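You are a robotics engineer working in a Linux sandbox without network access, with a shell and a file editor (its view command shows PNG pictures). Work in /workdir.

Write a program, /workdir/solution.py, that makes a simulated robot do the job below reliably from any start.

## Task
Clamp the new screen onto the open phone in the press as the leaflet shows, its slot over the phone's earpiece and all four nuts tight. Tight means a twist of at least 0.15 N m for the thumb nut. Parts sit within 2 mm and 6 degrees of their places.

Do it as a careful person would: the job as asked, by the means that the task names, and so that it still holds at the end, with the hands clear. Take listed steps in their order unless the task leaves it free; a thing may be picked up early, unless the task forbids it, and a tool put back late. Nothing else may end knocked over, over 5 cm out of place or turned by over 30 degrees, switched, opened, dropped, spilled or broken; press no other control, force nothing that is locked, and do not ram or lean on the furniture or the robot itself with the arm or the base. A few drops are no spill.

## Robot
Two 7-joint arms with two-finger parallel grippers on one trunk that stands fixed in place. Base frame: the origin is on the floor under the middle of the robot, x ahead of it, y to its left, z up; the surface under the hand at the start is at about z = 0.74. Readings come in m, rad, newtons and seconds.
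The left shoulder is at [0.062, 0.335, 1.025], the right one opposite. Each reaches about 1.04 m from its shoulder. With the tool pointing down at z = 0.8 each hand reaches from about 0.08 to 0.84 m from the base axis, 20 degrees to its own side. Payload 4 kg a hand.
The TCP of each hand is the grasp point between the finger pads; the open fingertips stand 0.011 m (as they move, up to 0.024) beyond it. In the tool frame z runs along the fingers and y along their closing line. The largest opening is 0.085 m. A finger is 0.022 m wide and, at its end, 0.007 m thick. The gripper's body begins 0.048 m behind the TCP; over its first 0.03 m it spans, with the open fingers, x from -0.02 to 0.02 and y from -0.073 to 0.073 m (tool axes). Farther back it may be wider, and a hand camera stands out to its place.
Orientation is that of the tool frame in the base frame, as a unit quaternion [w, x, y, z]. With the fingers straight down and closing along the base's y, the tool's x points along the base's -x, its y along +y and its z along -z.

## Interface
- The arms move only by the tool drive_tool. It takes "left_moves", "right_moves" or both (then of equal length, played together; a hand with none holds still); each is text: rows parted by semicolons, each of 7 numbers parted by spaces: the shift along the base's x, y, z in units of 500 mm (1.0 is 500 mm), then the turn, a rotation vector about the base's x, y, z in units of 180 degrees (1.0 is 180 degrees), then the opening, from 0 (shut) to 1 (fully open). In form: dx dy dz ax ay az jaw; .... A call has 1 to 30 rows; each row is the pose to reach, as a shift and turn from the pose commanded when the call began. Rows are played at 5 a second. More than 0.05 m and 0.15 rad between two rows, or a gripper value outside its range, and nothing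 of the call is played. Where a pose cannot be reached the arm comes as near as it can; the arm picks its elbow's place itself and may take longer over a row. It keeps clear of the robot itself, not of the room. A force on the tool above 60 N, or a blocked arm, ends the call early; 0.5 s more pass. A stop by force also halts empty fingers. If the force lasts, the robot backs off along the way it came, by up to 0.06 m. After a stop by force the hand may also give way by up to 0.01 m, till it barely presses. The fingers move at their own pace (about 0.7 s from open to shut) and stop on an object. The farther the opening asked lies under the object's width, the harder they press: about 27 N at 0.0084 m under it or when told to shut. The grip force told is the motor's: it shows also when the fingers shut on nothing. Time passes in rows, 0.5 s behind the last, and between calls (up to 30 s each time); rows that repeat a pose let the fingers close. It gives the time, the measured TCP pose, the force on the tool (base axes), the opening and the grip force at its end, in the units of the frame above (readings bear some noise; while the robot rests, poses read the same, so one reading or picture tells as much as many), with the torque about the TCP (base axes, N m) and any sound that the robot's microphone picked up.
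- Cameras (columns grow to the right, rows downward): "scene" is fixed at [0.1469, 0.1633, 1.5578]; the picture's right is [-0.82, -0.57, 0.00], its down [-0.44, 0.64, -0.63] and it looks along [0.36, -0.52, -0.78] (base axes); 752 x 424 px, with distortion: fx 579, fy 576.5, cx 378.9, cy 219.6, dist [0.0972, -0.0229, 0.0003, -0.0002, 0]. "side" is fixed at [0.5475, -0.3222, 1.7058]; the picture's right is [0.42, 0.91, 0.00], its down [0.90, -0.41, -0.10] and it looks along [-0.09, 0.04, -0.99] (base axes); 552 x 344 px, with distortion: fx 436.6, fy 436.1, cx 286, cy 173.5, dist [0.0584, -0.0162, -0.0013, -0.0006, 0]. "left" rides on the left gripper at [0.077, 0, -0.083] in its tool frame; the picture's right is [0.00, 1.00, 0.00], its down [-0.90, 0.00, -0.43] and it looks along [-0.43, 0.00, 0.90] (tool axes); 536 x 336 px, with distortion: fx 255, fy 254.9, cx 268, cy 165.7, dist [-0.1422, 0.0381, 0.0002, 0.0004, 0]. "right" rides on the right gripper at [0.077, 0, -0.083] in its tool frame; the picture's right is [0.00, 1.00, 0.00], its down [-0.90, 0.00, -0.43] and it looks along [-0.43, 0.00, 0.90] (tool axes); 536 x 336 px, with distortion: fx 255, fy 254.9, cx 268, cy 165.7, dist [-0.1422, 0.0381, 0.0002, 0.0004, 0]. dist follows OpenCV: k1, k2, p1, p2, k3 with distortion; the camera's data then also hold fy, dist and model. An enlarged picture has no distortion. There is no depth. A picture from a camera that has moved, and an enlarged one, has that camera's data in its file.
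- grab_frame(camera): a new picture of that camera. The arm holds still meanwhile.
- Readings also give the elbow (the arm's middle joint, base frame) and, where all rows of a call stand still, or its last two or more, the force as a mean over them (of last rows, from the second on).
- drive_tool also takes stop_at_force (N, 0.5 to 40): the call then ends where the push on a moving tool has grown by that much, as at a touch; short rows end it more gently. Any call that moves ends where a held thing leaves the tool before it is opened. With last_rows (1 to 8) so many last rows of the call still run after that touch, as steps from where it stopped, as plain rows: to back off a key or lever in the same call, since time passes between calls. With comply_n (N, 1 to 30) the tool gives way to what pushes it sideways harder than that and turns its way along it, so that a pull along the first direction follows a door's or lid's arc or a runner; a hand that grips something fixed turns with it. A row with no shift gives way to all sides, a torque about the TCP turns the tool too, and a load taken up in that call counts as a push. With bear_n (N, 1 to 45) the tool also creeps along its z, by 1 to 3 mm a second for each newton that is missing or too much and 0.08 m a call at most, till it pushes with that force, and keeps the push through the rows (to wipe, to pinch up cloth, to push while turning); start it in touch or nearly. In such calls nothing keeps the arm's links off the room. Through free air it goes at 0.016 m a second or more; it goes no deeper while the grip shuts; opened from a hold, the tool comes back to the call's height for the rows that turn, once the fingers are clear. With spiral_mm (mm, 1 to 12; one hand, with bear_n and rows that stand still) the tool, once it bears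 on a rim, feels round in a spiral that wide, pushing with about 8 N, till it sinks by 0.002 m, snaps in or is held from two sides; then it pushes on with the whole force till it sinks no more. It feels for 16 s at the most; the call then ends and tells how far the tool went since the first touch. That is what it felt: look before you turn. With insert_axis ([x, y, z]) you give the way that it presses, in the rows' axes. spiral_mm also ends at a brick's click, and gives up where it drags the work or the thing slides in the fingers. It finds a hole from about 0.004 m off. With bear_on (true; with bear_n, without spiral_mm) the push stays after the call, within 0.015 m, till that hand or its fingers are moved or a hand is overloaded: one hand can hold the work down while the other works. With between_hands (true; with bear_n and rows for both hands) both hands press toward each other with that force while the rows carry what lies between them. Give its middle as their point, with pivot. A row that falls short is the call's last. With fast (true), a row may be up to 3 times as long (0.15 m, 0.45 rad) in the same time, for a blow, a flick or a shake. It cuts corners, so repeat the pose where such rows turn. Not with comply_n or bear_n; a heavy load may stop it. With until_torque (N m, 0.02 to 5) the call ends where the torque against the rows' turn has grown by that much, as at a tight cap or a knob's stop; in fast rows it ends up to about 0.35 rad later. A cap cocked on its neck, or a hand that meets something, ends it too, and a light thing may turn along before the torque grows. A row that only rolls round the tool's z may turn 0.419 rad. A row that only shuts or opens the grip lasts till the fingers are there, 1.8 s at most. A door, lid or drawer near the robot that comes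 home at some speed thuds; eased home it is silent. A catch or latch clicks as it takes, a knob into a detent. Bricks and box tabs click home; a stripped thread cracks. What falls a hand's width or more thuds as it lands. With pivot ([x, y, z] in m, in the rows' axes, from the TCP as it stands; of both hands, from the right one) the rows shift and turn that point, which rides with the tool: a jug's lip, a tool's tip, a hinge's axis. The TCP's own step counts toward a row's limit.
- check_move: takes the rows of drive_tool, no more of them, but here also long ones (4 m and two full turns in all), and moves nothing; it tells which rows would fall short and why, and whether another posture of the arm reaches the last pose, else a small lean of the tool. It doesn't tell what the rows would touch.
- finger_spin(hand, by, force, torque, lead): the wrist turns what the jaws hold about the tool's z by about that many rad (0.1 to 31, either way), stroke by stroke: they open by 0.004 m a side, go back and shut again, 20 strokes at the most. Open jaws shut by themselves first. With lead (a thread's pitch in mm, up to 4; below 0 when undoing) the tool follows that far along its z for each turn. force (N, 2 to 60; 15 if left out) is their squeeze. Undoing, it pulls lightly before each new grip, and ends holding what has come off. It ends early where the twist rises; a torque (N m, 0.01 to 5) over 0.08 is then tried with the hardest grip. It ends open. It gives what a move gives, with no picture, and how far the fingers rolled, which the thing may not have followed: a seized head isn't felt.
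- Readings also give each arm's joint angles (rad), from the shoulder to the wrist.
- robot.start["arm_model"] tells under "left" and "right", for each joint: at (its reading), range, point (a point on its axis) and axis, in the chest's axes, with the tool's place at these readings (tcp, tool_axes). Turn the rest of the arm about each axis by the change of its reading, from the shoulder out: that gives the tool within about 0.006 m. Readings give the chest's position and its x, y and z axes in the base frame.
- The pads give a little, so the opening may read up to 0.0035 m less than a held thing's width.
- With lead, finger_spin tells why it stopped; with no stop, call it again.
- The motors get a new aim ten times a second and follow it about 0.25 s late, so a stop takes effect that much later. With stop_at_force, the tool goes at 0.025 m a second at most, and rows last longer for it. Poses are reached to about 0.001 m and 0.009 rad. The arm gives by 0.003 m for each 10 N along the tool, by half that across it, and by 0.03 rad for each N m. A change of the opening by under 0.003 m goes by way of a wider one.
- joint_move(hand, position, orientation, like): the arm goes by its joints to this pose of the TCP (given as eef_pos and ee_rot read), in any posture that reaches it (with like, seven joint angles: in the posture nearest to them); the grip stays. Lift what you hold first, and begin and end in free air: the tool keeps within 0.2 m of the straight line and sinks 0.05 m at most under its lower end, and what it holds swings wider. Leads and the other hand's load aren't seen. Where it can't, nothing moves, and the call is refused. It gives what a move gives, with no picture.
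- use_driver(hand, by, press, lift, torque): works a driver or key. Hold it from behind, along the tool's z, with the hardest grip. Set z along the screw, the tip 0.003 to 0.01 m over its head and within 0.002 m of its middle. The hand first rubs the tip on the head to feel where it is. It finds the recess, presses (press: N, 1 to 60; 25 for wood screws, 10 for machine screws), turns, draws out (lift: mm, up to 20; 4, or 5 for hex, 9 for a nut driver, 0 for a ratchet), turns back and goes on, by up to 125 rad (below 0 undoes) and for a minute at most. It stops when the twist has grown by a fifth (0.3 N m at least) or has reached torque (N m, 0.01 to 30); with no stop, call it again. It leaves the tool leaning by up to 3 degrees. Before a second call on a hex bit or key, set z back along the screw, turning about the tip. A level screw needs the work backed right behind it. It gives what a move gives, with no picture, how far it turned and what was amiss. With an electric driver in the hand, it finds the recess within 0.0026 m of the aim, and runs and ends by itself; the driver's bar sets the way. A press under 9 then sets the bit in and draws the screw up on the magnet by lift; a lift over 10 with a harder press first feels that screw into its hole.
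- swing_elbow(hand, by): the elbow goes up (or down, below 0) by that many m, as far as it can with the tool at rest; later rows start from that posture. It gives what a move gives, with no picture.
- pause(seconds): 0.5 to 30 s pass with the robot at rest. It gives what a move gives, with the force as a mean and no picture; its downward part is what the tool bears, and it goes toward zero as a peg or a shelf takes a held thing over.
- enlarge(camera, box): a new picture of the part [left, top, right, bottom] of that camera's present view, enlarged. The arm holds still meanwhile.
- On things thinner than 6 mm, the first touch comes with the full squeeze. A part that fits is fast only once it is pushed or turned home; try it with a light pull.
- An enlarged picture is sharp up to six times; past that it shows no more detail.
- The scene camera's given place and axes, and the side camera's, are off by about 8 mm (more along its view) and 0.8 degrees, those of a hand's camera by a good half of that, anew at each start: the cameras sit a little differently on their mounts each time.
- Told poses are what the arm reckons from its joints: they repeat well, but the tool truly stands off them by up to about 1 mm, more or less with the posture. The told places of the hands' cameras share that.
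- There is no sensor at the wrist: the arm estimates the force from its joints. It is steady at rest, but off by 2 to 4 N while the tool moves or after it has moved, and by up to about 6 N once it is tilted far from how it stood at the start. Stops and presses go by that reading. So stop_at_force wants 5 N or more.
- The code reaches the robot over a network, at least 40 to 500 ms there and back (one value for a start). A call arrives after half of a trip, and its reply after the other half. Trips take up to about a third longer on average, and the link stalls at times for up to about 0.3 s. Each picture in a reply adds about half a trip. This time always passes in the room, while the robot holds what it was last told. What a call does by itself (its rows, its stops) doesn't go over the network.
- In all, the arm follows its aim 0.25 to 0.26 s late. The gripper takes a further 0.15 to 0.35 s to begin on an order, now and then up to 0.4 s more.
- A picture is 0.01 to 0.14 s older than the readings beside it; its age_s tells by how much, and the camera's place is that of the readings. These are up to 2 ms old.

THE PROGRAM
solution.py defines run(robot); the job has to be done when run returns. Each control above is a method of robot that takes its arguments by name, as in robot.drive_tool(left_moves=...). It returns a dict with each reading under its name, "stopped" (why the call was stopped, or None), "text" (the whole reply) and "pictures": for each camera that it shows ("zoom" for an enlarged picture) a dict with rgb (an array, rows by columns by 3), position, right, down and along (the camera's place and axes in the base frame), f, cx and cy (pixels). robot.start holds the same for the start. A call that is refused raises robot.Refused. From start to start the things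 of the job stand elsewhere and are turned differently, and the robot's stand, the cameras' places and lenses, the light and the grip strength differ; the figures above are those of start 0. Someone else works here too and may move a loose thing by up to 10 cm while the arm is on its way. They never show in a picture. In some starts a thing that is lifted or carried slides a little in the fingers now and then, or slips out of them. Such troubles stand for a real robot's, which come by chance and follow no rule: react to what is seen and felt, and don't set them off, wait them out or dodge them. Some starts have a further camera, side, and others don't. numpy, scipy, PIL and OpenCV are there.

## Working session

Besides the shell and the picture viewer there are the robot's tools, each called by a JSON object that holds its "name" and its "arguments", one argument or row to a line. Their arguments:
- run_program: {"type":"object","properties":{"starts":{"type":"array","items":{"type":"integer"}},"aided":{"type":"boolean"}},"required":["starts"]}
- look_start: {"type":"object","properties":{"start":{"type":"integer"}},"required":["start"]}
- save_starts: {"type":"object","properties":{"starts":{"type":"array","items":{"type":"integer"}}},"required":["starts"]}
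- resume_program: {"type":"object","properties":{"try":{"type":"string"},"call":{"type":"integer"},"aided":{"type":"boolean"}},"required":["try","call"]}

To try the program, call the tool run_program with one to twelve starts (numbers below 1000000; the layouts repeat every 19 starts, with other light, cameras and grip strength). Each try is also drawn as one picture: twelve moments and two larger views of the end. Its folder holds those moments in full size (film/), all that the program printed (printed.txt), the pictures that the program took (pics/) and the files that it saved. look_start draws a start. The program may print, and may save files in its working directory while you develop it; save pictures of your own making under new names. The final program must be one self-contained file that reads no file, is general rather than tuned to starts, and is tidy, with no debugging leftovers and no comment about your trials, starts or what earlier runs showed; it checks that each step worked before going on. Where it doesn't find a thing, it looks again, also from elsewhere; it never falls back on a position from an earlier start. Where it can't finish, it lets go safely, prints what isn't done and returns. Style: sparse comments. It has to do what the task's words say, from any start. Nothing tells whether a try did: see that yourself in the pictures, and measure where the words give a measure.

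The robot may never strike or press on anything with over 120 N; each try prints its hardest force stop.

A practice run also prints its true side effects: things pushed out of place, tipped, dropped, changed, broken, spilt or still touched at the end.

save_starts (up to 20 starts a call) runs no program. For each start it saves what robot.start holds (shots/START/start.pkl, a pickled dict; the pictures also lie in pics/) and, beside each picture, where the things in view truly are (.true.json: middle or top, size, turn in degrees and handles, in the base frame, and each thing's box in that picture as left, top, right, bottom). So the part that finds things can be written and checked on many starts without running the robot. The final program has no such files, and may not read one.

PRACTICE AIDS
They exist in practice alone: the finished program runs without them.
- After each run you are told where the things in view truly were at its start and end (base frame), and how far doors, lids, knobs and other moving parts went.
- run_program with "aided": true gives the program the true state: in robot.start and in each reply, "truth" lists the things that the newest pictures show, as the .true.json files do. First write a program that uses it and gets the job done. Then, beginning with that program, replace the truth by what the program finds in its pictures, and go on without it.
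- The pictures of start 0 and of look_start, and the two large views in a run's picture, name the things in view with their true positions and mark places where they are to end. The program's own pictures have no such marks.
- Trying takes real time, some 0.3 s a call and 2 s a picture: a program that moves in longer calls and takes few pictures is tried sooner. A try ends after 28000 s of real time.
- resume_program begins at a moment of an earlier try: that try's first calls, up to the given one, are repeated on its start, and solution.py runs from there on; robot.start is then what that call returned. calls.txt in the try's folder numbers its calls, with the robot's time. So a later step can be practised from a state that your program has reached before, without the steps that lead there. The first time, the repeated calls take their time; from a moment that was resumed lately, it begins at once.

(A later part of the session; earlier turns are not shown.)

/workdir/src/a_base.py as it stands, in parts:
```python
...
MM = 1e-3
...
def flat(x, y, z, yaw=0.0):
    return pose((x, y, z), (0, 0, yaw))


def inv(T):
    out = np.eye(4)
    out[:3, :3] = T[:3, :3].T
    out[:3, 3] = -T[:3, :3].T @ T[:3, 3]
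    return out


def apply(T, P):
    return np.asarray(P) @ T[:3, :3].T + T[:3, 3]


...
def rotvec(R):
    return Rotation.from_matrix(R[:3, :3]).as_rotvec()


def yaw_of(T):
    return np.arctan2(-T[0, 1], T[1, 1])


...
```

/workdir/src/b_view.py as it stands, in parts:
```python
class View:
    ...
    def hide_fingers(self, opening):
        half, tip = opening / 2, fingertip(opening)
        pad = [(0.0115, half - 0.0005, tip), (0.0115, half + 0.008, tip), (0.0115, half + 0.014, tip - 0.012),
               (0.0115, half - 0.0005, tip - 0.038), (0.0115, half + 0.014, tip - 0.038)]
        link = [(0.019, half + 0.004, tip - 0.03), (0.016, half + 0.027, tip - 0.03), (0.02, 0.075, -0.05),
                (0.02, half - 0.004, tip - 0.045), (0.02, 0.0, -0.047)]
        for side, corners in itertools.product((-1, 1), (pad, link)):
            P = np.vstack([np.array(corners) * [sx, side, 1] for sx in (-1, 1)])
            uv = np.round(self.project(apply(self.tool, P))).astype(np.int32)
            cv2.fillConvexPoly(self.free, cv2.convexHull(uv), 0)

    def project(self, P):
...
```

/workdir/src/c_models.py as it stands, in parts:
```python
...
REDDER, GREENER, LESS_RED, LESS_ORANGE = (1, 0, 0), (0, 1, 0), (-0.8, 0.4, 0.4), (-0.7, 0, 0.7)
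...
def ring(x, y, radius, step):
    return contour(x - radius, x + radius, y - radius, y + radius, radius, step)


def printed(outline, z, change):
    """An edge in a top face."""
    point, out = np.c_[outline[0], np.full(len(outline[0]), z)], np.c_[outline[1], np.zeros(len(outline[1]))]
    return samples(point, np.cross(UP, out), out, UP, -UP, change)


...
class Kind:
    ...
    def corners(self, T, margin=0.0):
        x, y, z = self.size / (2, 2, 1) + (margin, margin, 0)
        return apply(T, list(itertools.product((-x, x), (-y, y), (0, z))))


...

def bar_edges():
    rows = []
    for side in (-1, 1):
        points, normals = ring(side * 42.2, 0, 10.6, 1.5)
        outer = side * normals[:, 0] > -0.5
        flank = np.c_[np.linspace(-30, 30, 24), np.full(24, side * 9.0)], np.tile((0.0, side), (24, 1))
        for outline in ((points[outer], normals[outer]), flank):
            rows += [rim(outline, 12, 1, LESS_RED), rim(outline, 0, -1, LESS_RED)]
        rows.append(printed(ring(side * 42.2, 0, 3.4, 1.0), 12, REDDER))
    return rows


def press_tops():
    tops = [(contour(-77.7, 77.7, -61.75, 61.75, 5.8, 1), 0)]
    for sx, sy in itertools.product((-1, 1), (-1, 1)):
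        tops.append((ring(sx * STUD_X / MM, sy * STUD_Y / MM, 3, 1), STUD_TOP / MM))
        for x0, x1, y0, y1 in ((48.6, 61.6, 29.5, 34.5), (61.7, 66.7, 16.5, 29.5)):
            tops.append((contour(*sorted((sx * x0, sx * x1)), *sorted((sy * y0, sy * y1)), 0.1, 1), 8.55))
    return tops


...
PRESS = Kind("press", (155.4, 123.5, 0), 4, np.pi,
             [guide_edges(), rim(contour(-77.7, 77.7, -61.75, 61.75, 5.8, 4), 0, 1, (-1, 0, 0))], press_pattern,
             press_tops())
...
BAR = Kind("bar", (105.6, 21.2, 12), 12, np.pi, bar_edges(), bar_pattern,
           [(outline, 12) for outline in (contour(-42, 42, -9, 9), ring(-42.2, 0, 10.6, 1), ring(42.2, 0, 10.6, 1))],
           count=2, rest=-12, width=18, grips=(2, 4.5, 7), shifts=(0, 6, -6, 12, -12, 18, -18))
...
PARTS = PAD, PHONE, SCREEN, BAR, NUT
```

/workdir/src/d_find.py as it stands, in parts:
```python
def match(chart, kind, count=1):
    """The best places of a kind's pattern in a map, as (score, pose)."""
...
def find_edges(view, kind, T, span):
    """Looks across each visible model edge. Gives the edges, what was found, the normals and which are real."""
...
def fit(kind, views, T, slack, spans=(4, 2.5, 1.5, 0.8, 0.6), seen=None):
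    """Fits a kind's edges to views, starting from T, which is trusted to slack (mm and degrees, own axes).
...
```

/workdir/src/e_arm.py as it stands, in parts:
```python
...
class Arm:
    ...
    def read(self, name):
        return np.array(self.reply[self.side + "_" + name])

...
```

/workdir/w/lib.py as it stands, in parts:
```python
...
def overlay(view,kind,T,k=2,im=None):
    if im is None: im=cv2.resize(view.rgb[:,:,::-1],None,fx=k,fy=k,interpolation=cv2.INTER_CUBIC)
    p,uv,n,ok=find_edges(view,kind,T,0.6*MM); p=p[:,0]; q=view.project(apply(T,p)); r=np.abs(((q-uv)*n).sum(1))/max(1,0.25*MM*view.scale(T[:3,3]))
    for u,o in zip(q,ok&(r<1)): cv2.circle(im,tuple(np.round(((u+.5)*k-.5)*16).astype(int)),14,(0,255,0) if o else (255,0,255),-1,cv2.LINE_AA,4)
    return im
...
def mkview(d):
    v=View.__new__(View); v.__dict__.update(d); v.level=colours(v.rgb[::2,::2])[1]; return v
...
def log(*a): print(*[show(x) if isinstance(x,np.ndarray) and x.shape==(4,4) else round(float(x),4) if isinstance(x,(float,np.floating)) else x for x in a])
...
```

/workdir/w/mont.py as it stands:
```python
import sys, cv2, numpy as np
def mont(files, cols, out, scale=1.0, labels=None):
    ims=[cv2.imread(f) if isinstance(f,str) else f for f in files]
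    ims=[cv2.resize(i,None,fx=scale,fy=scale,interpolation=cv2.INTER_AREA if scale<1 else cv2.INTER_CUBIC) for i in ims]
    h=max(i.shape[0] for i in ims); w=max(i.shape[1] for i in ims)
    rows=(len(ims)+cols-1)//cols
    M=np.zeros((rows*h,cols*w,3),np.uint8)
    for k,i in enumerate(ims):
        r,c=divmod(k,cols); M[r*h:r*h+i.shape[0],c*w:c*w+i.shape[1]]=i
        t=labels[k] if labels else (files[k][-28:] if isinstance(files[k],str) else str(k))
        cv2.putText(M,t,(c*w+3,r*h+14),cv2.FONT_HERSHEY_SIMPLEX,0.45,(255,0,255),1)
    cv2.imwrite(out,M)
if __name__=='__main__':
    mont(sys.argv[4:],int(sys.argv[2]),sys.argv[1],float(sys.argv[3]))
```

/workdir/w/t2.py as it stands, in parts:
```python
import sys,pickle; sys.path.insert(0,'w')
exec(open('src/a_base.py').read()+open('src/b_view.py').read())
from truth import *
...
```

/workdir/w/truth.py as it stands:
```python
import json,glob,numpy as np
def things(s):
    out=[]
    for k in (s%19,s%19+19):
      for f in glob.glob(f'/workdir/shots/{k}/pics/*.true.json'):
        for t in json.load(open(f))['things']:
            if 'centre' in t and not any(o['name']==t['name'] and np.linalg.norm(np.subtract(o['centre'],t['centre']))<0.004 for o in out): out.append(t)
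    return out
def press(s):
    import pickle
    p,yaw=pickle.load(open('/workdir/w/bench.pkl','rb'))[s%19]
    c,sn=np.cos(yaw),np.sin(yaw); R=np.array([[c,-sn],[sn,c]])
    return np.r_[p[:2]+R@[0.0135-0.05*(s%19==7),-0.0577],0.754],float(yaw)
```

```bash
cd /workdir; ls runs/016_start0; grep -v notice runs/016_start0/log.txt | cut -c1-230
```

```text
calls.txt
film
film.png
kept.pkl
log.txt
pics
printed.txt
replies.txt
solution.py
[4] press view 0.8923 0.9691 (570.3 -257.3 751.6 | -0.2 -0.2 -0.3)
[6] press view 0.8511 0.9068 (568.6 -255.8 753.3 | -0.2 -0.1 -0.3)
[8] press view 0.8253 0.8879 (570.2 -256.4 754.1 | 0.1 -0.0 -0.2)
[10] press view 0.6934 0.8416 (569.8 -255.4 753.9 | 0.1 -0.0 0.0)
[12] press view 0.7588 0.8966 (569.6 -255.8 753.4 | -0.0 -0.2 -0.0)
[17] press 0.9106 (569.9 -255.8 753.8 | -0.0 -0.1 0.0) mount (1.1 1.9 -2.4 | 0.4 0.1 -0.3)
[22] install pad 66.9
[25]  grasp 0.0224 (0.0 -0.0 18.4 | 180.0 0.0 -0.0) 0.066
[28]  low look 0.9759 (-135.6 -164.5 -1.0 | -0.1 0.1 6.0)
[31]  closed 0.058 12.8 (0.0 0.1 18.6 | 179.9 -0.3 -0.0)
[34]  local press 0.3279 (-0.0 -0.2 -0.0 | -0.0 0.0 -0.0)
[34]  hold 0.9535 (-0.3 1.3 18.0 | 179.9 -0.6 0.1) (-0.4 -1.3 0.6 | -0.1 0.2 -0.1)
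[41]  hold 0.9091 (-0.2 1.0 18.2 | 179.9 -0.3 0.0) (0.2 0.3 -0.2 | -0.1 -0.2 0.1)
[42]  down True 0.0015 0.0002 (0.2 0.1 1.5 | -0.1 -0.1 -0.0) [ 0.9 -1.2  1.3]
[46]  seated 1.0 (-0.5 -0.1 -0.8 | 0.0 0.4 0.0)
[46] install phone 112.4
[49]  grasp 0.6158 (0.0 -0.0 20.9 | 180.0 0.0 -0.0) 0.066
[52]  low look 0.9455 (-169.7 58.4 -11.8 | 0.0 -0.1 -95.0)
[55]  closed 0.058 14.5 (-0.3 0.2 21.3 | -180.0 -0.1 -0.1)
[58]  local press 0.2717 (0.1 -0.3 -0.0 | -0.0 -0.0 0.1)
[58]  hold 0.9388 (-0.6 0.9 21.1 | 179.8 -0.1 0.1) (-0.3 -0.9 0.2 | -0.1 -0.1 -0.2)
[62]  hold 0.9388 (-0.7 0.8 21.1 | 179.8 -0.2 0.0) (-0.1 0.1 -0.0 | -0.0 0.0 0.0)
[63]  down True 0.0005 0.0061 (-0.2 -0.0 0.5 | 0.0 0.0 -0.3) [ 0.5 -1.4  0.8]
[67]  seated 0.9455 (0.0 -0.2 -0.2 | -0.0 0.1 0.3)
[67] install screen 156.0
[70]  grasp 0.008 (0.0 -0.0 18.5 | 180.0 0.0 -0.0) 0.063
[73]  low look 1.0 (15.9 -153.9 -0.6 | 0.0 0.1 1.9)
[76]  closed 0.0548 13.4 (-0.0 0.1 18.5 | -179.9 0.1 0.1)
[79]  local press 0.2678 (-0.4 -0.1 -0.0 | 0.0 0.0 0.1)
[79]  hold 1.0 (-0.0 0.7 18.3 | 179.3 0.1 0.0) (-0.0 -0.7 0.2 | -0.8 -0.0 0.1)
[85]  hold 1.0 (-0.3 0.7 18.0 | 178.9 0.2 -0.0) (-0.3 0.0 0.3 | -0.3 -0.0 0.1)
[86]  down True 0.0028 0.0114 (0.5 -0.9 2.8 | -0.5 -0.2 0.0) [ 1.7 -2.6  0.9]
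[90]  seated 1.0 (0.1 0.6 0.0 | -0.1 0.0 -0.2)
[90] install bar 193.0
[93]  grasp 0.612 (0.0 -0.0 26.3 | 180.0 0.0 -0.0) 0.026
[96]  low look 0.9238 (83.3 101.2 -13.0 | 0.6 0.9 97.4)
[99]  closed 0.018 15.8 (-0.4 0.1 26.2 | -179.6 -0.9 -0.1)
[102]  local press 0.6316 (0.2 -0.2 0.0 | 0.0 0.0 -0.0)
[102]  hold 0.7917 (-0.4 0.3 26.4 | -180.0 -0.2 0.0) (0.0 -0.3 -0.2 | 0.1 0.3 -0.1)
[107]  hold 0.8163 (-0.6 -0.1 26.7 | 180.0 -1.1 -0.1) (-0.2 0.4 -0.3 | -0.1 0.9 0.1)
[109]  hold 0.7917 (-0.3 0.1 26.7 | 179.9 -1.1 -0.1) (0.3 -0.2 -0.1 | -0.0 -0.0 0.1)
[110]  down False -0.0014 0.0142 (0.2 0.1 -1.4 | -0.0 0.2 -0.0) [-0.2 -0.6  3.8]
[114]  seated 0.6111 (-1.2 -0.4 -1.0 | 0.0 -1.2 -0.1)
[118] bar top 0.0251
[119] install bar 250.0
[122]  grasp 0.3446 (-0.0 -0.1 26.3 | 180.0 0.0 180.0) 0.0258
[125]  low look 0.8962 (-34.4 92.5 -13.1 | 1.0 -1.1 175.3)
[128]  closed 0.018 16.0 (-0.1 0.0 26.5 | -179.0 1.3 -179.9)
[131]  local press 0.5132 (0.2 -0.3 -0.1 | -0.0 0.0 0.0)
[131]  hold 0.7037 (-0.9 0.2 26.4 | 179.9 0.8 179.9) (0.8 0.2 0.1 | -0.1 -0.4 0.1)
[135]  hold 0.8125 (-0.8 0.4 26.6 | 180.0 1.3 179.8) (-0.0 0.2 -0.2 | 0.0 -0.5 0.1)
[136]  down False -0.0012 0.0141 (-0.2 0.7 -1.2 | 0.0 -0.4 0.0) [ 0.2 -0.8  2.9]
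[140]  seated 0.5278 (-1.3 -0.8 -1.2 | -0.0 -0.7 -0.1)
[144] bar top 0.0251
[145] install nut 304.5
[148]  grasp 0.0076 (0.0 -0.0 26.5 | 180.0 0.0 -0.0) 0.0324
[151]  low look 1.0 (-128.8 -38.3 -10.5 | 0.0 0.2 0.0)
[154]  closed 0.0248 15.8 (-0.0 -0.0 27.3 | 180.0 -0.2 0.2)
[157]  local press 0.7128 (-0.1 -0.2 -0.0 | 0.0 0.0 -0.0)
[157]  hold 0.9118 (0.4 1.0 27.1 | -179.2 -0.2 -180.0) (-0.4 1.0 0.2 | 0.8 0.4 -0.0)
[161]  hold 0.8971 (0.2 1.0 26.5 | -178.8 -0.2 -180.0) (0.2 -0.0 0.6 | 0.4 0.1 -0.0)
[162]  down True 0.0016 0.0354 (-0.5 0.3 1.6 | 0.4 0.1 0.1) [ 0.6 -1.7  0.8]
[165]  hold 0.8235 (0.9 0.8 26.9 | -179.0 -0.7 180.0) (-0.6 -0.1 -0.4 | -0.1 0.4 0.0)
[166]  down False 0.0012 0.0352 (-1.3 -0.5 1.2 | -0.0 0.7 0.3) [ 0.  -0.2  7.9]
[170]  seated 0.8611 (0.8 0.1 1.2 | -0.1 -0.4 0.0)
[174]  nut top 0.0439 0.0058 352.5
[179]  spin 15 {} None t: 424.4
left_eef_pos: [0.2698, 0.3417, 1.0798]
left_ee_rot: [0.001, -0.302, 0.953, 0.003]
left_contact_force: [-0.8, 1.3, -0.1]
left_mean force: [-0.47, 0.88, -0.66]
left_wrist_torque: [-0.11, -0.07, -0.1]
left_opening: 0.0852
left_grasp_force: 0.1
left_joint angles: [0.344, -0.265, 0.283, 1.962, 0 0.0343
[183]  nut top 0.0416 0.0034 434.2
[188]  spin 15 {} None t: 506.8
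left_eef_pos: [0.2698, 0.3417, 1.0798]
left_ee_rot: [0.001, -0.302, 0.953, 0.003]
left_contact_force: [-1.6, 1.0, 0.9]
left_mean force: [-1.8, 1.05, 1.09]
left_wrist_torque: [-0.13, -0.23, -0.07]
left_opening: 0.0852
left_grasp_force: 0.1
left_joint angles: [0.346, -0.265, 0.283, 1.962, 0.0 0.031
[192]  nut top 0.0395 0.0013 515.9
[197]  spin 6.5869 {} None t: 549.3
left_eef_pos: [0.2698, 0.3418, 1.0798]
left_ee_rot: [0.001, -0.302, 0.953, 0.003]
left_contact_force: [-0.2, 1.1, -0.7]
left_mean force: [-0.58, 1.07, -0.39]
left_wrist_torque: [-0.11, -0.01, -0.13]
left_opening: 0.0852
left_grasp_force: 0.1
left_joint angles: [0.346, -0.265, 0.283, 1.962,  0.0299
[202]  nut top 0.0384 0.0002 562.0
[203] install nut 563.3
[206]  grasp 0.024 (0.0 -0.0 26.5 | 180.0 0.0 -0.0) 0.0324
[209]  low look 0.0 (33.6 155.9 -9.4 | 0.1 0.3 0.0)
[210] install nut 575.4
[214] install nut 581.1
[217]  grasp 0.0335 (0.0 -0.0 26.5 | 180.0 0.0 -0.0) 0.0324
[220]  low look 1.0 (58.0 217.3 -10.5 | 0.1 0.1 0.0)
[225]  closed 0.0248 15.6 (-0.2 0.3 26.7 | 180.0 0.0 -0.1)
[228]  local press 0.5769 (-0.1 -0.1 0.0 | -0.0 0.0 0.0)
[228]  hold 0.9412 (-0.5 0.5 26.8 | -179.8 0.2 180.0) (0.3 0.5 -0.0 | 0.2 -0.2 0.0)
[234]  hold 0.8971 (-0.3 1.0 26.7 | -179.3 -0.1 -180.0) (-0.1 0.5 0.0 | 0.6 0.2 -0.0)
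[235]  down True 0.0013 0.0353 (-0.7 -0.1 1.3 | 0.5 0.4 -0.1) [ 1.7 -1.1  1.4]
[239]  seated 0.9167 (1.0 0.4 0.9 | 0.1 0.1 0.0)
[243]  nut top 0.0442 0.0061 628.2
[248]  spin 15 {} None t: 700.2
left_eef_pos: [0.2698, 0.3417, 1.0798]
left_ee_rot: [0.001, -0.302, 0.953, 0.003]
left_contact_force: [1.5, 1.6, -2.0]
left_mean force: [2.03, 1.72, -2.16]
left_wrist_torque: [-0.21, 0.35, -0.01]
left_opening: 0.0852
left_grasp_force: 0.1
left_joint angles: [0.346, -0.265, 0.283, 1.962, 0.0 0.0337
[252]  nut top 0.0419 0.0039 710.1
[257]  spin 15 {} None t: 782.3
left_eef_pos: [0.2698, 0.3417, 1.0798]
left_ee_rot: [0.001, -0.302, 0.953, 0.003]
left_contact_force: [-1.6, 0.7, -0.5]
left_mean force: [-1.57, 0.75, -0.83]
left_wrist_torque: [-0.15, -0.12, 0.01]
left_opening: 0.0852
left_grasp_force: 0.2
left_joint angles: [0.346, -0.265, 0.283, 1.962, 0 0.0308
[261]  nut top 0.0391 0.0011 791.8
[266]  spin 4.8747 {} None t: 823.1
left_eef_pos: [0.2698, 0.3417, 1.0798]
left_ee_rot: [0.001, -0.302, 0.953, 0.003]
left_contact_force: [-1.6, -0.1, 0.4]
left_mean force: [-1.91, 0.61, 0.77]
left_wrist_torque: [0.08, -0.15, -0.14]
left_opening: 0.0852
left_grasp_force: 0.1
left_joint angles: [0.346, -0.265, 0.283, 1.962, 0. 0.0292
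[270]  nut top 0.0387 0.0006 831.2
[271] install nut 832.4
[274]  grasp 0.0492 (0.0 -0.0 26.5 | 180.0 0.0 -0.0) 0.0324
[277]  low look 1.0 (-43.4 229.9 -10.6 | 0.1 0.2 0.0)
[283]  closed 0.0244 16.1 (0.1 0.0 26.4 | 179.9 -0.0 -0.1)
[286]  local press 0.46 (-0.3 -0.4 0.0 | -0.0 -0.0 0.0)
[286]  hold 0.9706 (0.3 1.0 26.4 | 179.7 0.2 -180.0) (-0.2 1.0 0.0 | -0.4 -0.2 -0.0)
[290]  hold 0.8824 (0.5 1.0 26.2 | 179.7 -0.0 -180.0) (-0.3 -0.0 0.2 | -0.0 0.2 0.0)
[291]  down False 0.0012 0.0348 (-0.2 -0.5 1.2 | -0.0 0.2 -0.2) [-1.7 -1.1  8. ]
[295]  seated 0.9306 (0.6 0.3 1.0 | 0.3 -0.1 -0.0)
[299]  nut top 0.0442 0.006 879.0
[304]  spin 15 {} None t: 950.8
left_eef_pos: [0.2698, 0.3417, 1.0798]
left_ee_rot: [0.001, -0.302, 0.953, 0.003]
left_contact_force: [-2.0, 1.1, -1.2]
left_mean force: [-1.95, 0.51, -1.05]
left_wrist_torque: [-0.11, -0.17, -0.05]
left_opening: 0.0852
left_grasp_force: 0.2
left_joint angles: [0.346, -0.265, 0.283, 1.962,  0.0334
[308]  nut top 0.0417 0.0035 960.5
[313]  spin 15 {} None t: 1032.4
left_eef_pos: [0.2698, 0.3417, 1.0798]
left_ee_rot: [0.001, -0.302, 0.953, 0.003]
left_contact_force: [-0.8, -0.5, -0.8]
left_mean force: [-0.4, -0.42, -0.39]
left_wrist_torque: [0.16, -0.04, 0.04]
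left_opening: 0.0852
left_grasp_force: 0.1
left_joint angles: [0.346, -0.265, 0.283, 1.962,  0.03
[317]  nut top 0.0393 0.0011 1042.9
[322]  spin 5.0523 {} None t: 1073.9
left_eef_pos: [0.2698, 0.3417, 1.0798]
left_ee_rot: [0.001, -0.302, 0.953, 0.003]
left_contact_force: [0.0, -2.2, 0.3]
left_mean force: [-0.36, -1.36, 0.52]
left_wrist_torque: [0.38, 0.01, -0.08]
left_opening: 0.0852
left_grasp_force: 0.1
left_joint angles: [0.346, -0.265, 0.283, 1.962, 0. 0.0301
[326]  nut top 0.0384 0.0003 1082.2
[327] install nut 1083.5
[330]  grasp 0.0251 (0.0 0.1 26.5 | 180.0 0.0 -0.0) 0.0321
[333]  low look 0.9861 (-20.3 99.1 -10.6 | 0.1 0.2 0.0)
[336]  closed 0.0248 15.3 (-0.2 -0.1 26.4 | -179.9 -0.2 -0.0)
[339]  local press 0.5833 (0.1 -0.1 -0.0 | 0.0 0.0 -0.0)
[339]  hold 0.8676 (0.2 0.7 26.8 | 179.7 -0.0 -180.0) (-0.4 0.7 -0.4 | -0.2 0.3 0.0)
[343]  hold 0.7647 (-0.0 0.6 26.3 | 179.4 0.0 180.0) (0.2 -0.1 0.4 | -0.3 -0.1 0.0)
[344]  down True 0.0013 0.0349 (-0.6 0.0 1.3 | -0.5 0.1 0.0) [ 0.8 -1.4  0.1]
[348]  seated 0.9167 (1.2 -0.2 1.3 | 0.0 0.0 0.0)
[352]  nut top 0.0439 0.0059 1123.1
[357]  spin 15 {} None t: 1195.2
left_eef_pos: [0.2698, 0.3417, 1.0798]
left_ee_rot: [0.001, -0.302, 0.953, 0.003]
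left_contact_force: [0.2, -1.1, 0.5]
left_mean force: [0.63, -0.74, 0.34]
left_wrist_torque: [0.16, 0.13, -0.04]
left_opening: 0.0852
left_grasp_force: 0.1
left_joint angles: [0.346, -0.265, 0.284, 1.962, 0.0 0.0329
[361]  nut top 0.0418 0.0037 1204.8
[367]  spin 15 {} None t: 1279.3
left_eef_pos: [0.2698, 0.3417, 1.0798]
left_ee_rot: [0.001, -0.302, 0.953, 0.003]
left_contact_force: [-0.1, 0.4, 0.3]
left_mean force: [0.34, 0.48, 0.49]
left_wrist_torque: [-0.13, 0.18, -0.1]
left_opening: 0.0852
left_grasp_force: 0.1
left_joint angles: [0.347, -0.265, 0.284, 1.962, 0.08 0.0314
[371]  nut top 0.0391 0.0011 1289.1
[376]  spin 4.9744 {} None t: 1320.7
left_eef_pos: [0.2698, 0.3417, 1.0798]
left_ee_rot: [0.001, -0.302, 0.953, 0.003]
left_contact_force: [0.3, 1.0, -0.8]
left_mean force: [0.0, 0.92, -0.87]
left_wrist_torque: [-0.16, 0.12, -0.08]
left_opening: 0.0852
left_grasp_force: 0.1
left_joint angles: [0.347, -0.265, 0.284, 1.962, 0.0 0.0296
[380]  nut top 0.0386 0.0006 1327.7
[386]  spin 2.5 {'torque': 0.22} None t: 1347.7
left_eef_pos: [0.2698, 0.3416, 1.0798]
left_ee_rot: [0.001, -0.302, 0.953, 0.003]
left_contact_force: [-1.6, 0.9, -1.3]
left_mean force: [-1.41, 1.15, -1.35]
left_wrist_torque: [-0.12, -0.24, -0.04]
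left_opening: 0.0852
left_grasp_force: 0.1
left_joint angles: [0.347, -0.265, 0.284, 1.962, 0.0291
[395]  spin 2.5 {'torque': 0.22} None t: 1375.9
left_eef_pos: [0.2698, 0.3416, 1.0798]
left_ee_rot: [0.001, -0.302, 0.953, 0.003]
left_contact_force: [1.3, 0.8, -0.1]
left_mean force: [0.57, 0.75, -0.52]
left_wrist_torque: [-0.09, 0.22, 0.04]
left_opening: 0.0852
left_grasp_force: 0.0
left_joint angles: [0.347, -0.265, 0.284, 1.962, 0.0 0.0297
[401]  spin 2.5 {'torque': 0.22} None t: 1398.2
left_eef_pos: [0.2698, 0.3417, 1.0798]
left_ee_rot: [0.001, -0.302, 0.953, 0.003]
left_contact_force: [-0.2, -0.2, -1.1]
left_mean force: [-0.53, 0.33, -0.5]
left_wrist_torque: [0.06, 0.13, -0.07]
left_opening: 0.0852
left_grasp_force: 0.1
left_joint angles: [0.347, -0.265, 0.284, 1.962, 0 0.0293
[407]  spin 2.5 {'torque': 0.22} None t: 1421.2
left_eef_pos: [0.2698, 0.3418, 1.0798]
left_ee_rot: [0.001, -0.302, 0.953, 0.003]
left_contact_force: [1.1, 1.8, -0.3]
left_mean force: [0.57, 1.92, -0.34]
left_wrist_torque: [-0.23, 0.28, -0.05]
left_opening: 0.0852
left_grasp_force: 0.1
left_joint angles: [0.347, -0.265, 0.284, 1.962, 0. 0.029
[415]  spin 2.5 {'torque': 0.22} the twist at the wrist rose to the torque asked for t: 1450.3
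left_eef_pos: [0.2698, 0.3417, 1.0798]
left_ee_rot: [0.001, -0.302, 0.953, 0.003]
left_contact_force: [0.5, -0.9, 0.3]
left_mean force: [1.02, -0.22, -0.33]
left_wrist_torque: [0.33, 0.08, -0.06]
left_opening: 0.0852
left_grasp_force: 0.0
left_joint angles: [0.347, -0.265, 0.284, 1.962, 0. 0.0295
[420]  spin 2.5 {'torque': 0.22} the twist at the wrist rose to the torque asked for t: 1473.0
left_eef_pos: [0.2698, 0.3417, 1.0798]
left_ee_rot: [0.001, -0.302, 0.953, 0.003]
left_contact_force: [0.6, 1.0, -0.3]
left_mean force: [0.13, 0.74, -0.02]
left_wrist_torque: [-0.11, 0.11, -0.07]
left_opening: 0.0852
left_grasp_force: 0.1
left_joint angles: [0.347, -0.265, 0.284, 1.962, 0. 0.0292
[425]  spin 2.5 {'torque': 0.22} the twist at the wrist rose to the torque asked for t: 1493.5
left_eef_pos: [0.2698, 0.3417, 1.0798]
left_ee_rot: [0.001, -0.302, 0.953, 0.003]
left_contact_force: [0.3, 2.9, 0.1]
left_mean force: [0.67, 2.35, -0.24]
left_wrist_torque: [-0.42, 0.18, -0.12]
left_opening: 0.0852
left_grasp_force: 0.2
left_joint angles: [0.347, -0.265, 0.284, 1.962, 0.0 0.0294
[431]  spin 2.5 {'torque': 0.22} the twist at the wrist rose to the torque asked for t: 1516.5
left_eef_pos: [0.2698, 0.3417, 1.0798]
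left_ee_rot: [0.001, -0.302, 0.953, 0.003]
left_contact_force: [0.6, 0.1, -1.4]
left_mean force: [0.42, 0.16, -1.21]
left_wrist_torque: [-0.02, 0.14, -0.07]
left_opening: 0.0852
left_grasp_force: 0.0
left_joint angles: [0.347, -0.265, 0.284, 1.962, 0. 0.0294
[432] cpu 30.486
```

```bash
cd /workdir; sed -i 's/arm.reply\["text"\]\[:300\].split("\\\\n")\[0\], //' src/h_job.py; grep -n '" spin"' src/h_job.py; for s in 8 9; do echo == $s; grep -E '^\[' runs/016_start$s/log.txt | grep -v 'notice [psn]' | awk '/install screen/{p=1} p' | cut -c1-200 | head -42; done; echo == 11;  grep -E '^\[' runs/016_start11/log.txt | grep -v 'notice [psn]'| tail -16 | cut -c1-200; echo == 2; grep -E '^\[' runs/016_start2/log.txt | tail -22 | cut -c1-200
```

```text
246:        log(" spin", angle, options, arm.reply["stopped"], arm.tips - self.bench.frame[2, 3])
== 8
[74] install screen 161.3
[78]   notice bar [0.15, 0.13, 0.1, 0.03, 0.0, 0.0]
[78]  grasp 4.3306 (-3.9 0.7 22.2 | 178.0 -35.0 -0.0) 0.063
[81]  low look 1.0 (12.2 -164.6 -1.0 | 0.6 -0.1 -2.0)
[87]  closed 0.0548 16.2 (-9.7 -0.0 20.7 | -177.0 -34.8 -1.5)
[90]  local press 0.3299 (-0.2 -0.0 0.0 | -0.0 -0.0 0.1)
[90]  hold 1.0 (-9.6 0.4 20.9 | -177.8 -34.6 -1.6) (0.2 -0.4 -0.0 | -0.2 -0.3 0.1)
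[99]  hold 1.0 (-9.6 0.4 21.0 | -178.0 -34.6 -1.6) (0.1 -0.0 -0.1 | -0.3 -0.0 -0.0)
[100]  down True 0.0019 0.0121 (0.1 -0.4 1.9 | -0.2 0.3 0.2) [ 2.  -0.7  3.2]
[104]  seated 1.0 (0.2 0.3 -0.2 | 0.1 0.3 -0.3)
[104] install bar 221.6
[108]   notice bar [0.77, 0.74, 0.17, 0.0, 0.0, 0.0] (-29.2 217.1 -15.8 | -2.7 1.7 33.6)
[108]  grasp 0.3049 (0.0 -0.0 26.3 | 180.0 0.0 -0.0) 0.026
[111]  low look 0.9464 (-28.7 218.3 -13.4 | -1.4 0.7 33.7)
[114]  closed 0.018 18.1 (-0.1 -0.2 26.5 | 178.5 -0.8 -0.1)
[117]  local press 0.5063 (-0.0 0.0 -0.1 | -0.0 -0.0 0.1)
[117]  hold 0.8 (-0.1 -0.3 27.1 | -179.9 -1.2 0.1) (-0.1 0.3 -0.6 | 0.2 1.2 -0.2)
[125]  hold 0.7 (-1.0 -0.0 27.4 | -179.6 -1.4 0.1) (-0.9 -0.3 -0.4 | 0.3 0.1 -0.0)
[127]  hold 0.7333 (-0.8 -0.3 27.8 | -179.3 -1.4 0.1) (0.2 0.3 -0.4 | 0.3 -0.0 0.0)
[128]  down False -0.0022 0.0141 (-0.7 -0.0 -2.2 | 0.1 0.1 -0.1) [-1.8  1.1  3.2]
[132]  seated 0.4722 (1.8 0.1 -2.7 | 0.7 1.0 0.2)
[133] install bar 275.9
[136]   notice bar [0.82, 0.19, 0.17, 0.13, 0.0] (-187.9 38.3 -14.3 | -1.0 -0.6 76.6)
[136]  grasp 0.1696 (-0.0 0.0 26.3 | 180.0 0.0 180.0) 0.026
[139]  low look 0.8839 (-188.4 38.1 -13.6 | -0.5 -0.8 76.4)
[143]  closed 0.018 18.6 (-0.3 -0.0 26.3 | 179.4 1.0 -179.9)
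[146]  local press 0.5065 (-0.1 0.0 -0.0 | -0.0 -0.0 0.1)
[146]  hold 0.6552 (0.2 -0.3 24.8 | -179.8 0.4 -179.8) (-0.4 -0.3 1.5 | 0.2 -0.3 -0.1)
[150]  hold 0.6667 (0.8 -0.3 25.0 | -179.7 -0.0 -179.9) (-0.6 -0.0 -0.2 | 0.2 0.4 0.0)
[151]  down True 0.0118 0.0255 (-0.4 -0.4 11.8 | -0.1 0.5 -0.1) [ 1.2 -0.8  1.9]
[154]  hold 0.6774 (0.8 -0.5 25.1 | -179.6 0.1 -179.9) (0.0 -0.2 -0.1 | 0.1 -0.1 0.0)
[155]  down True 0.0117 0.0256 (-0.6 -0.8 11.7 | 0.1 -0.1 -0.1) [ 0.6 -0.4  1.6]
[161]  hold 0.6667 (1.0 -0.3 24.7 | -179.6 0.0 -179.9) (-0.1 0.2 0.4 | 0.1 0.1 -0.1)
[162]  down True 0.0122 0.0258 (-0.5 -0.2 12.2 | 0.0 0.1 -0.2) [ 2.1 -1.3  0.7]
[165]  hold 0.6774 (0.8 0.1 25.2 | -179.4 0.0 -179.9) (0.2 0.3 -0.5 | 0.2 0.0 0.1)
[166]  down True 0.0116 0.0256 (-0.4 0.3 11.6 | 0.2 0.1 -0.1) [ 1.3 -0.5  1.7]
[170]  hold 0.6667 (1.0 -0.3 24.8 | -179.3 0.0 -179.8) (-0.3 -0.3 0.4 | 0.1 0.0 -0.1)
[171]  down True 0.0122 0.0257 (-0.6 -0.1 12.2 | 0.2 0.1 0.0) [ 1.  -0.8  2.4]
[174]  hold 0.6667 (1.2 -0.0 24.6 | -179.1 -0.0 -179.8) (-0.1 0.3 0.3 | 0.1 0.0 0.0)
[175]  down True 0.0123 0.0256 (-0.3 0.7 12.3 | 0.4 0.1 0.1) [ 1.  -0.4  2.9]
[178] Traceback (most recent call last):
[178] cpu 22.0429
== 9
[68] install screen 137.0
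[71]   notice bar [0.0, 0.0]
[71]  grasp 0.0048 (0.0 -0.0 18.5 | 180.0 0.0 -0.0) 0.063
[74]  low look 1.0 (41.3 -142.2 -0.8 | 0.1 0.1 -2.0)
[77]  closed 0.0548 23.5 (0.3 -0.0 18.6 | -180.0 0.2 0.1)
[80]  local press 0.2193 (-0.0 -0.2 0.0 | 0.0 0.0 0.0)
[80]  hold 1.0 (0.2 -0.2 18.0 | -179.3 0.2 0.2) (-0.2 0.2 0.6 | 0.8 0.1 -0.1)
[84]  hold 1.0 (0.3 -0.2 18.0 | -179.2 0.3 0.2) (0.1 0.0 0.1 | 0.1 -0.1 0.0)
[85]  down True 0.0037 0.0122 (0.4 -0.3 3.7 | 0.2 -0.3 -0.0) [-1.2  0.7  1.5]
[89]  seated 1.0 (0.0 -0.0 -0.4 | 0.1 -0.0 -0.0)
[89] install bar 164.6
[92]   notice bar [0.71, 0.17, 0.11, 0.04, 0.0, 0.0] (-130.1 12.0 -14.8 | -0.2 1.1 53.7)
[92]  grasp 0.4545 (0.0 -0.0 26.3 | 180.0 0.0 -0.0) 0.026
[95]  low look 0.9375 (-130.1 12.7 -13.0 | -0.3 0.6 53.7)
[99]  closed 0.0182 24.4 (-0.0 0.2 26.4 | 179.8 -0.4 0.2)
[102]  local press 0.641 (-0.1 -0.5 -0.0 | 0.0 -0.0 -0.1)
[102]  hold 0.8364 (-0.7 0.5 26.3 | 179.9 -0.3 0.3) (-0.7 -0.5 0.1 | -0.3 0.4 -0.1)
[106]  hold 0.8571 (-0.9 0.8 26.7 | 179.7 -0.7 0.3) (-0.2 -0.4 -0.4 | -0.2 0.4 0.0)
[107]  down False -0.0015 0.0141 (-0.7 -0.4 -1.5 | -0.3 0.5 -0.2) [-0.9  0.6  4.4]
[111]  seated 0.5833 (-1.6 0.3 -1.1 | -0.6 -1.7 -0.3)
[112] install bar 198.3
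[115]   notice bar [0.85, 0.82, 0.25, 0.14, 0.08] (66.7 129.2 -15.2 | 1.2 1.2 86.7)
[115]  grasp 0.5772 (0.0 -0.0 26.3 | 180.0 0.0 -0.0) 0.026
[118]  low look 0.9375 (66.4 129.8 -13.7 | 0.6 0.8 86.7)
[122]  closed 0.0182 24.8 (-0.4 0.0 25.9 | -179.3 -0.7 0.1)
[125]  local press 0.6667 (0.1 -0.8 -0.0 | 0.0 -0.0 -0.1)
[125]  hold 0.6774 (-0.3 0.8 24.7 | -179.7 -0.1 0.3) (0.1 -0.8 1.2 | 0.0 0.2 -0.1)
[129]  hold 0.6875 (-0.8 0.8 26.1 | -179.8 -0.7 0.2) (-0.5 -0.0 -1.3 | -0.1 0.6 0.1)
[131]  hold 0.6129 (0.5 0.5 25.3 | -179.7 -0.1 0.2) (1.2 0.3 0.8 | 0.1 -0.7 -0.0)
[133]  hold 0.6667 (0.1 0.8 24.9 | -179.5 -0.1 0.2) (-0.4 -0.3 0.3 | 0.2 -0.0 0.0)
[134]  down True 0.0114 0.0253 (-0.0 -0.3 11.4 | 0.3 0.0 0.0) [-1.9  1.4  1.2]
[137]  hold 0.6875 (0.3 0.7 24.3 | -179.7 0.3 0.2) (0.2 0.1 0.6 | -0.1 -0.3 0.0)
[138]  down True 0.0121 0.0254 (0.2 -0.2 12.1 | 0.2 -0.3 0.0) [-0.6  1.2  2.8]
[141]  hold 0.6774 (0.5 0.5 24.4 | -179.7 0.4 0.2) (0.2 0.1 -0.1 | -0.0 -0.1 -0.0)
[142]  down True 0.012 0.0252 (0.4 -0.1 12.0 | 0.1 -0.0 0.0) [-1.  -1.3  2.7]
[145]  hold 0.6774 (0.7 0.6 24.6 | -179.5 0.4 0.2) (0.2 -0.1 -0.2 | 0.2 -0.1 0.0)
[146]  down True 0.0118 0.0253 (0.6 -0.4 11.8 | 0.2 -0.1 0.1) [-0.1 -0.1  1.8]
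[151] Traceback (most recent call last):
[151] cpu 18.9549
== 11
[93]   notice bar [0.85, 0.77, 0.48, 0.14, 0.04, 0.0] (25.7 226.8 -15.8 | 4.3 1.8 26.0) (31.0 67.7 -21.5 | 3.9 -1.3 173.7)
[93]  grasp 0.318 (0.0 -0.0 26.3 | 180.0 0.0 -0.0) 0.026
[96]  low look 0.9018 (27.1 227.0 -13.2 | 2.6 0.7 25.9)
[99]  closed 0.018 19.4 (-0.1 -0.2 26.9 | -177.4 -0.8 -0.2)
[102]  local press 0.6049 (0.1 -0.0 -0.1 | -0.0 -0.0 -0.0)
[102]  hold 0.8438 (-1.2 0.4 27.9 | 179.8 -1.0 -0.1) (-1.1 -0.4 -1.0 | -0.1 1.0 -0.0)
[107]  hold 0.7636 (-1.7 0.6 27.6 | -180.0 -1.2 -0.1) (-0.5 -0.3 0.3 | 0.3 0.2 -0.0)
[108]  down False -0.0013 0.0149 (-1.1 -0.2 -1.3 | 0.3 0.3 -0.1) [-1.4 -1.   2.4]
[112]  seated 0.5 (0.0 -0.1 -1.1 | 0.1 0.1 -0.2)
[113] install bar 222.8
[114] install bar 223.8
[115] install bar 224.7
[116] install bar 225.7
[117] install bar 226.7
[118] Traceback (most recent call last):
[118] cpu 16.3188
== 2
[285]  spin 7.042 {} None t: 788.2
[290]  nut top 0.0384 0.0002 800.8
[291] install nut 801.8
[294]   notice nut [0.94, 0.94, 0.94, 0.94] (-144.8 -11.4 -9.5 | 0.1 -0.1 0.0) (-188.8 63.5 -11.3 | -0.1 0.6 -0.0)
[294]  grasp 0.3048 (1.3 -0.0 27.1 | 180.0 3.0 -0.0) 0.0324
[297]  low look 1.0 (-145.5 -11.4 -10.6 | -0.1 -0.0 0.0)
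[300]  closed 0.024 21.9 (0.1 0.2 26.9 | 179.8 3.0 0.1)
[303]  local press 0.6404 (-0.2 -0.1 0.0 | -0.0 0.0 0.0)
[303]  hold 0.9559 (0.4 -0.6 26.6 | 179.0 -2.6 -180.0) (-0.4 -0.6 0.3 | -1.2 -0.4 -0.0)
[307]  hold 0.9706 (0.3 -0.6 26.4 | 178.6 -2.8 -180.0) (0.1 -0.0 0.1 | -0.5 0.2 0.0)
[308]  down True 0.0015 0.0345 (-0.3 -0.4 1.5 | -0.5 0.1 -0.1) [1.2 0.2 1. ]
[311]  hold 1.0 (1.2 -0.6 26.5 | 179.0 -3.1 -180.0) (-0.9 0.1 -0.1 | 0.4 0.3 -0.0)
[314]  hold 0.9706 (1.2 -0.6 26.3 | 179.1 -3.1 -180.0) (0.0 -0.0 0.2 | 0.2 0.0 -0.0)
[315]  down True 0.0021 0.0348 (-0.5 -0.5 2.1 | 0.4 0.1 -0.1) [0.9 1.8 1.2]
[318]  hold 0.9412 (2.6 -0.6 26.5 | 179.1 -3.6 -180.0) (-1.4 0.0 -0.2 | -0.0 0.5 0.0)
[319]  down True 0.0019 0.0351 (-1.5 -0.1 1.9 | -0.3 0.5 -0.1) [1.9 1.4 1.6]
[322]  hold 0.9412 (2.8 -0.6 26.4 | 179.3 -3.6 -180.0) (-0.2 -0.0 0.1 | 0.2 0.1 -0.0)
[323]  down True 0.0018 0.0347 (-0.6 -0.1 1.8 | 0.3 0.1 -0.1) [0.  0.3 1. ]
[326]  hold 0.9429 (3.6 -0.3 26.6 | 179.1 -3.8 -180.0) (-0.8 0.3 -0.2 | -0.2 0.1 0.0)
[327]  down True 0.0015 0.0348 (-1.2 0.1 1.5 | -0.3 0.1 -0.1) [0.3 0.7 0.8]
[331] Traceback (most recent call last):
[331] cpu 32.1876
```

```bash
cd /workdir; cat >> w/lib.py <<'E'
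def kept(run):
    out=[]
    with open(f'/workdir/runs/{run}/kept.pkl','rb') as f:
        while True:
            try: n,k,T,d=pickle.load(f)
            except EOFError: break
            out.append((n,{x.name:x for x in PARTS+(PRESS,)}[k],T,mkview(d)))
    return out
E
python3 - <<'E'
exec(open('/workdir/w/lib.py').read())
ims=[];lab=[]
for run,ns in (('016_start8',(111,127,132)),('016_start9',(95,106,111))):
    for n,k,T,v in kept(run):
        if n in ns:
            im=overlay(v,k,T,2); uv=v.project(k.corners(T,0.006))*2; x0,y0=np.maximum(uv.min(0),0).astype(int); x1,y1=uv.max(0).astype(int)
            ims.append(cv2.resize(im[y0:y1,x0:x1],None,fx=1.2,fy=1.2)); lab.append(f'{run[4:]} {n}')
mont(ims,6,'w/a.png',1,lab)
E
```

```text
(no output)
```

View /workdir/w/a.png

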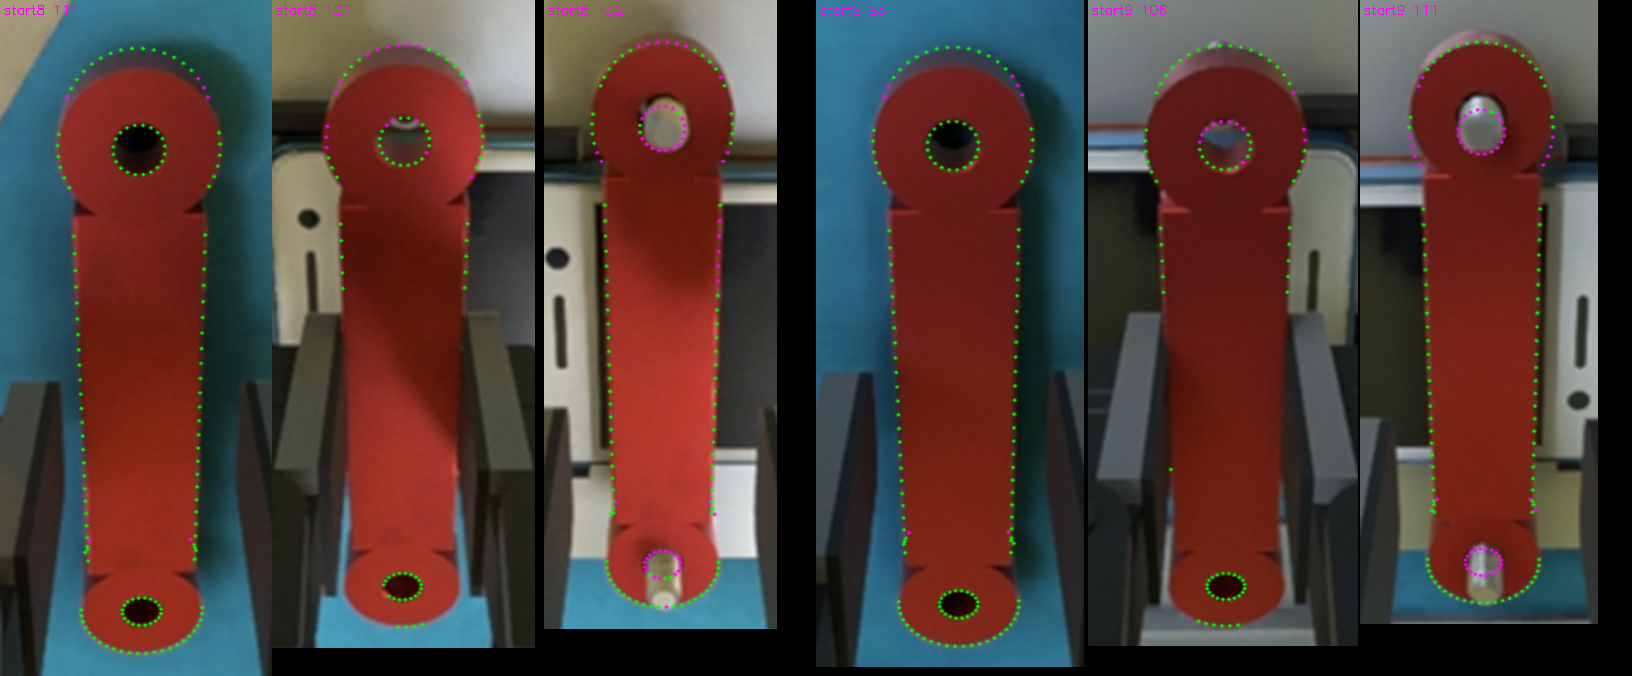

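```bash
cd /workdir; python3 - <<'E'
s=open('src/c_models.py').read()
a=s.index('def bar_edges'); b=s.index('def press_tops')
s=s[:a]+'''def bar_edges():
    rows = []
    for side in (-1, 1):
        points, normals = ring(side * 42.2, 0, 10.6, 1.2)
        outer = side * normals[:, 0] > -0.5
        flank = np.c_[np.linspace(-30, 30, 24), np.full(24, side * 9.0)], np.tile((0.0, side), (24, 1))
        rows += [printed((points[outer], normals[outer]), 12, LESS_RED), printed(flank, 12, LESS_RED),
                 printed(ring(side * 42.2, 0, 3.4, 1.0), 12, REDDER)]
    return rows


'''+s[b:]
open('src/c_models.py','w').write(s)
s=open('src/b_view.py').read()
a=s.index('        link = '); b=s.index('            P = np.vstack')
s=s[:a]+'''        link = [(0.019, half + 0.006, tip - 0.03), (0.016, half + 0.027, tip - 0.03), (0.02, 0.075, -0.05),
                (0.02, half + 0.002, tip - 0.045), (0.02, 0.012, -0.047)]
        body = [(0.02, 0.0, -0.046), (0.02, 0.075, -0.046), (0.02, 0.0, -0.06)]
        for side, corners in itertools.product((-1, 1), (pad, link, body)):
'''+s[b:]
open('src/b_view.py','w').write(s)
E
cat >> w/lib.py <<'E'
def logs(run):
    import re
    out={}
    for l in open(f'/workdir/runs/{run}/log.txt'):
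        m=re.match(r'\[(\d+)\] +(low look|hold|seated|press|closed) (.*)',l)
        if m: out[int(m[1])]=(m[2],m[3])
    return out
def parseT(txt):
    import re
    out=[]
    for m in re.finditer(r'\(([-\d. ]+)\|([-\d. ]+)\)',txt):
        T=np.eye(4); T[:3,3]=np.array(m[1].split(),float)/1000; T[:3,:3]=Rotation.from_euler('xyz',np.array(m[2].split(),float),degrees=True).as_matrix(); out.append(T)
    return out
def benchof(run): return [parseT(v[1])[0] for n,v in logs(run).items() if v[0]=='press' and 'mount' in v[1]][0]
E
cat > w/t7.py <<'E'
exec(open('/workdir/w/lib.py').read())
groups={'bar':lambda p:np.where(abs(p[:,0])<0.031,0,np.where(np.hypot(abs(p[:,0])-0.0422,p[:,1])<0.005,2,1)),'nut':lambda p:(np.hypot(p[:,0],p[:,1])<0.005)*1,
 'pad':lambda p:(p[:,2]<0.001)*1,'screen':lambda p:(p[:,0]>0.048)*1,'phone':lambda p:0*p[:,0].astype(int)}
res={}
for run in sorted(os.listdir('runs')):
    if not run.startswith(sys.argv[1]): continue
    L=logs(run); F=benchof(run)
    for n,k,T,v in kept(run):
        if L[n][0]!='low look' or float(L[n][1].split()[0])<0.5: continue
        T2,ag=fit(k,[v],T,(3,3,2,1,1,3))
        T0=flat(*T[:2,3],F[2,3]+k.rest,yaw_of(T)); T0[:2,3]=(v.T[:3,3]+(T[:3,3]-v.T[:3,3])*(T0[2,3]-v.T[2,3])/(T[2,3]-v.T[2,3]))[:2]
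        T0,_=fit(k,[v],T0,(2,2,0.001,0.001,0.001,2))
        e,uv,nn,ok=find_edges(v,k,T0,0.8*MM); e,uv,nn=e[ok],uv[ok],nn[ok]; g=groups[k.name](e[:,0]); G=g.max()+1
        def f(x):
            P=e[:,0]+e[:,2]*x[3+g][:,None]*MM
            if k is BAR: P=P+np.c_[np.sign(P[:,0])*(g>0)*x[-1]*MM,0*g,0*g]
            return ((v.project(apply(T0@flat(x[0]*MM,x[1]*MM,0,x[2]*0.01),P))-uv)*nn).sum(1)
        from scipy.optimize import least_squares
        x=least_squares(f,np.zeros(3+G+(k is BAR)),loss='cauchy',f_scale=0.5).x
        res.setdefault(k.name,[]).append(np.r_[(T2[2,3]-T0[2,3])*1000,np.degrees(rotvec(inv(T0)@T2)[:2]),ag,x[3:]])
for k,r in res.items(): print(k,len(r),'dz roll pitch agree | offsets\n mean',np.mean(r,0),'\n sd  ',np.std(r,0))
E
python3 w/t7.py 016
```

```text
pad 6 dz roll pitch agree | offsets
 mean [-0.25 -0.11  0.07  0.98 -0.07 -0.12] 
 sd   [0.19 0.17 0.19 0.01 0.05 0.39]
phone 6 dz roll pitch agree | offsets
 mean [-0.15  0.01 -0.05  0.96 -0.03] 
 sd   [0.28 0.07 0.15 0.02 0.06]
screen 6 dz roll pitch agree | offsets
 mean [ 0.07  0.17  0.12  1.    0.01 -0.06] 
 sd   [0.23 0.21 0.17 0.   0.06 0.04]
bar 12 dz roll pitch agree | offsets
 mean [ 1.64  0.2   0.1   0.96  0.04 -0.04 -0.11  0.  ] 
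 sd   [7.03 1.07 0.31 0.06 0.16 0.04 0.11 0.22]
nut 11 dz roll pitch agree | offsets
 mean [ 1.29  0.04  0.1   1.   26.79  7.29] 
 sd   [ 0.23  0.04  0.07  0.01 23.08  6.3 ]
```

```bash
cd /workdir; sed -i 's/x\[2\]\*0.01/x[2]*0.01*(k is not NUT)/; s/np.mean(r,0),/np.median(r,0),/; s/np.std(r,0))/1.48*np.median(abs(r-np.median(r,0)),0))/' w/t7.py; python3 w/t7.py 016 | tail -6;  grep -h 'low look' runs/016_start*/log.txt | grep -v '1\.0 (' | awk '{print $1,$4,$7}' | tr '\n' ';'
```

```text
bar 12 dz roll pitch agree | offsets
 mean [-0.48 -0.06  0.18  1.   -0.01 -0.04 -0.09 -0.04] 
 sd   [0.3  1.16 0.39 0.01 0.03 0.04 0.04 0.16]
nut 11 dz roll pitch agree | offsets
 mean [1.26 0.06 0.12 1.   0.13 0.06] 
 sd   [0.22 0.02 0.06 0.   0.04 0.02]
[28] 0.9759 -1.0;[52] 0.9455 -11.8;[96] 0.9238 -13.0;[125] 0.8962 -13.1;[209] 0.0 -9.4;[333] 0.9861 -10.6;[28] 0.9792 -1.3;[50] 0.9727 -12.6;[96] 0.9018 -13.2;[27] 0.9762 -0.9;[50] 0.9727 -11.7;[95] 0.9245 -13.2;[121] 0.934 -13.1;[157] 0.5278 11.3;[243] 0.9861 -10.7;[49] 0.9469 -12.2;[96] 0.8529 -12.7;[130] 0.8788 -12.4;[49] 0.0175 -14.1;[59] 0.9727 -12.4;[111] 0.9464 -13.4;[139] 0.8839 -13.6;[28] 0.9762 -0.7;[52] 0.9364 -12.4;[95] 0.9375 -13.0;[118] 0.9375 -13.7;
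```

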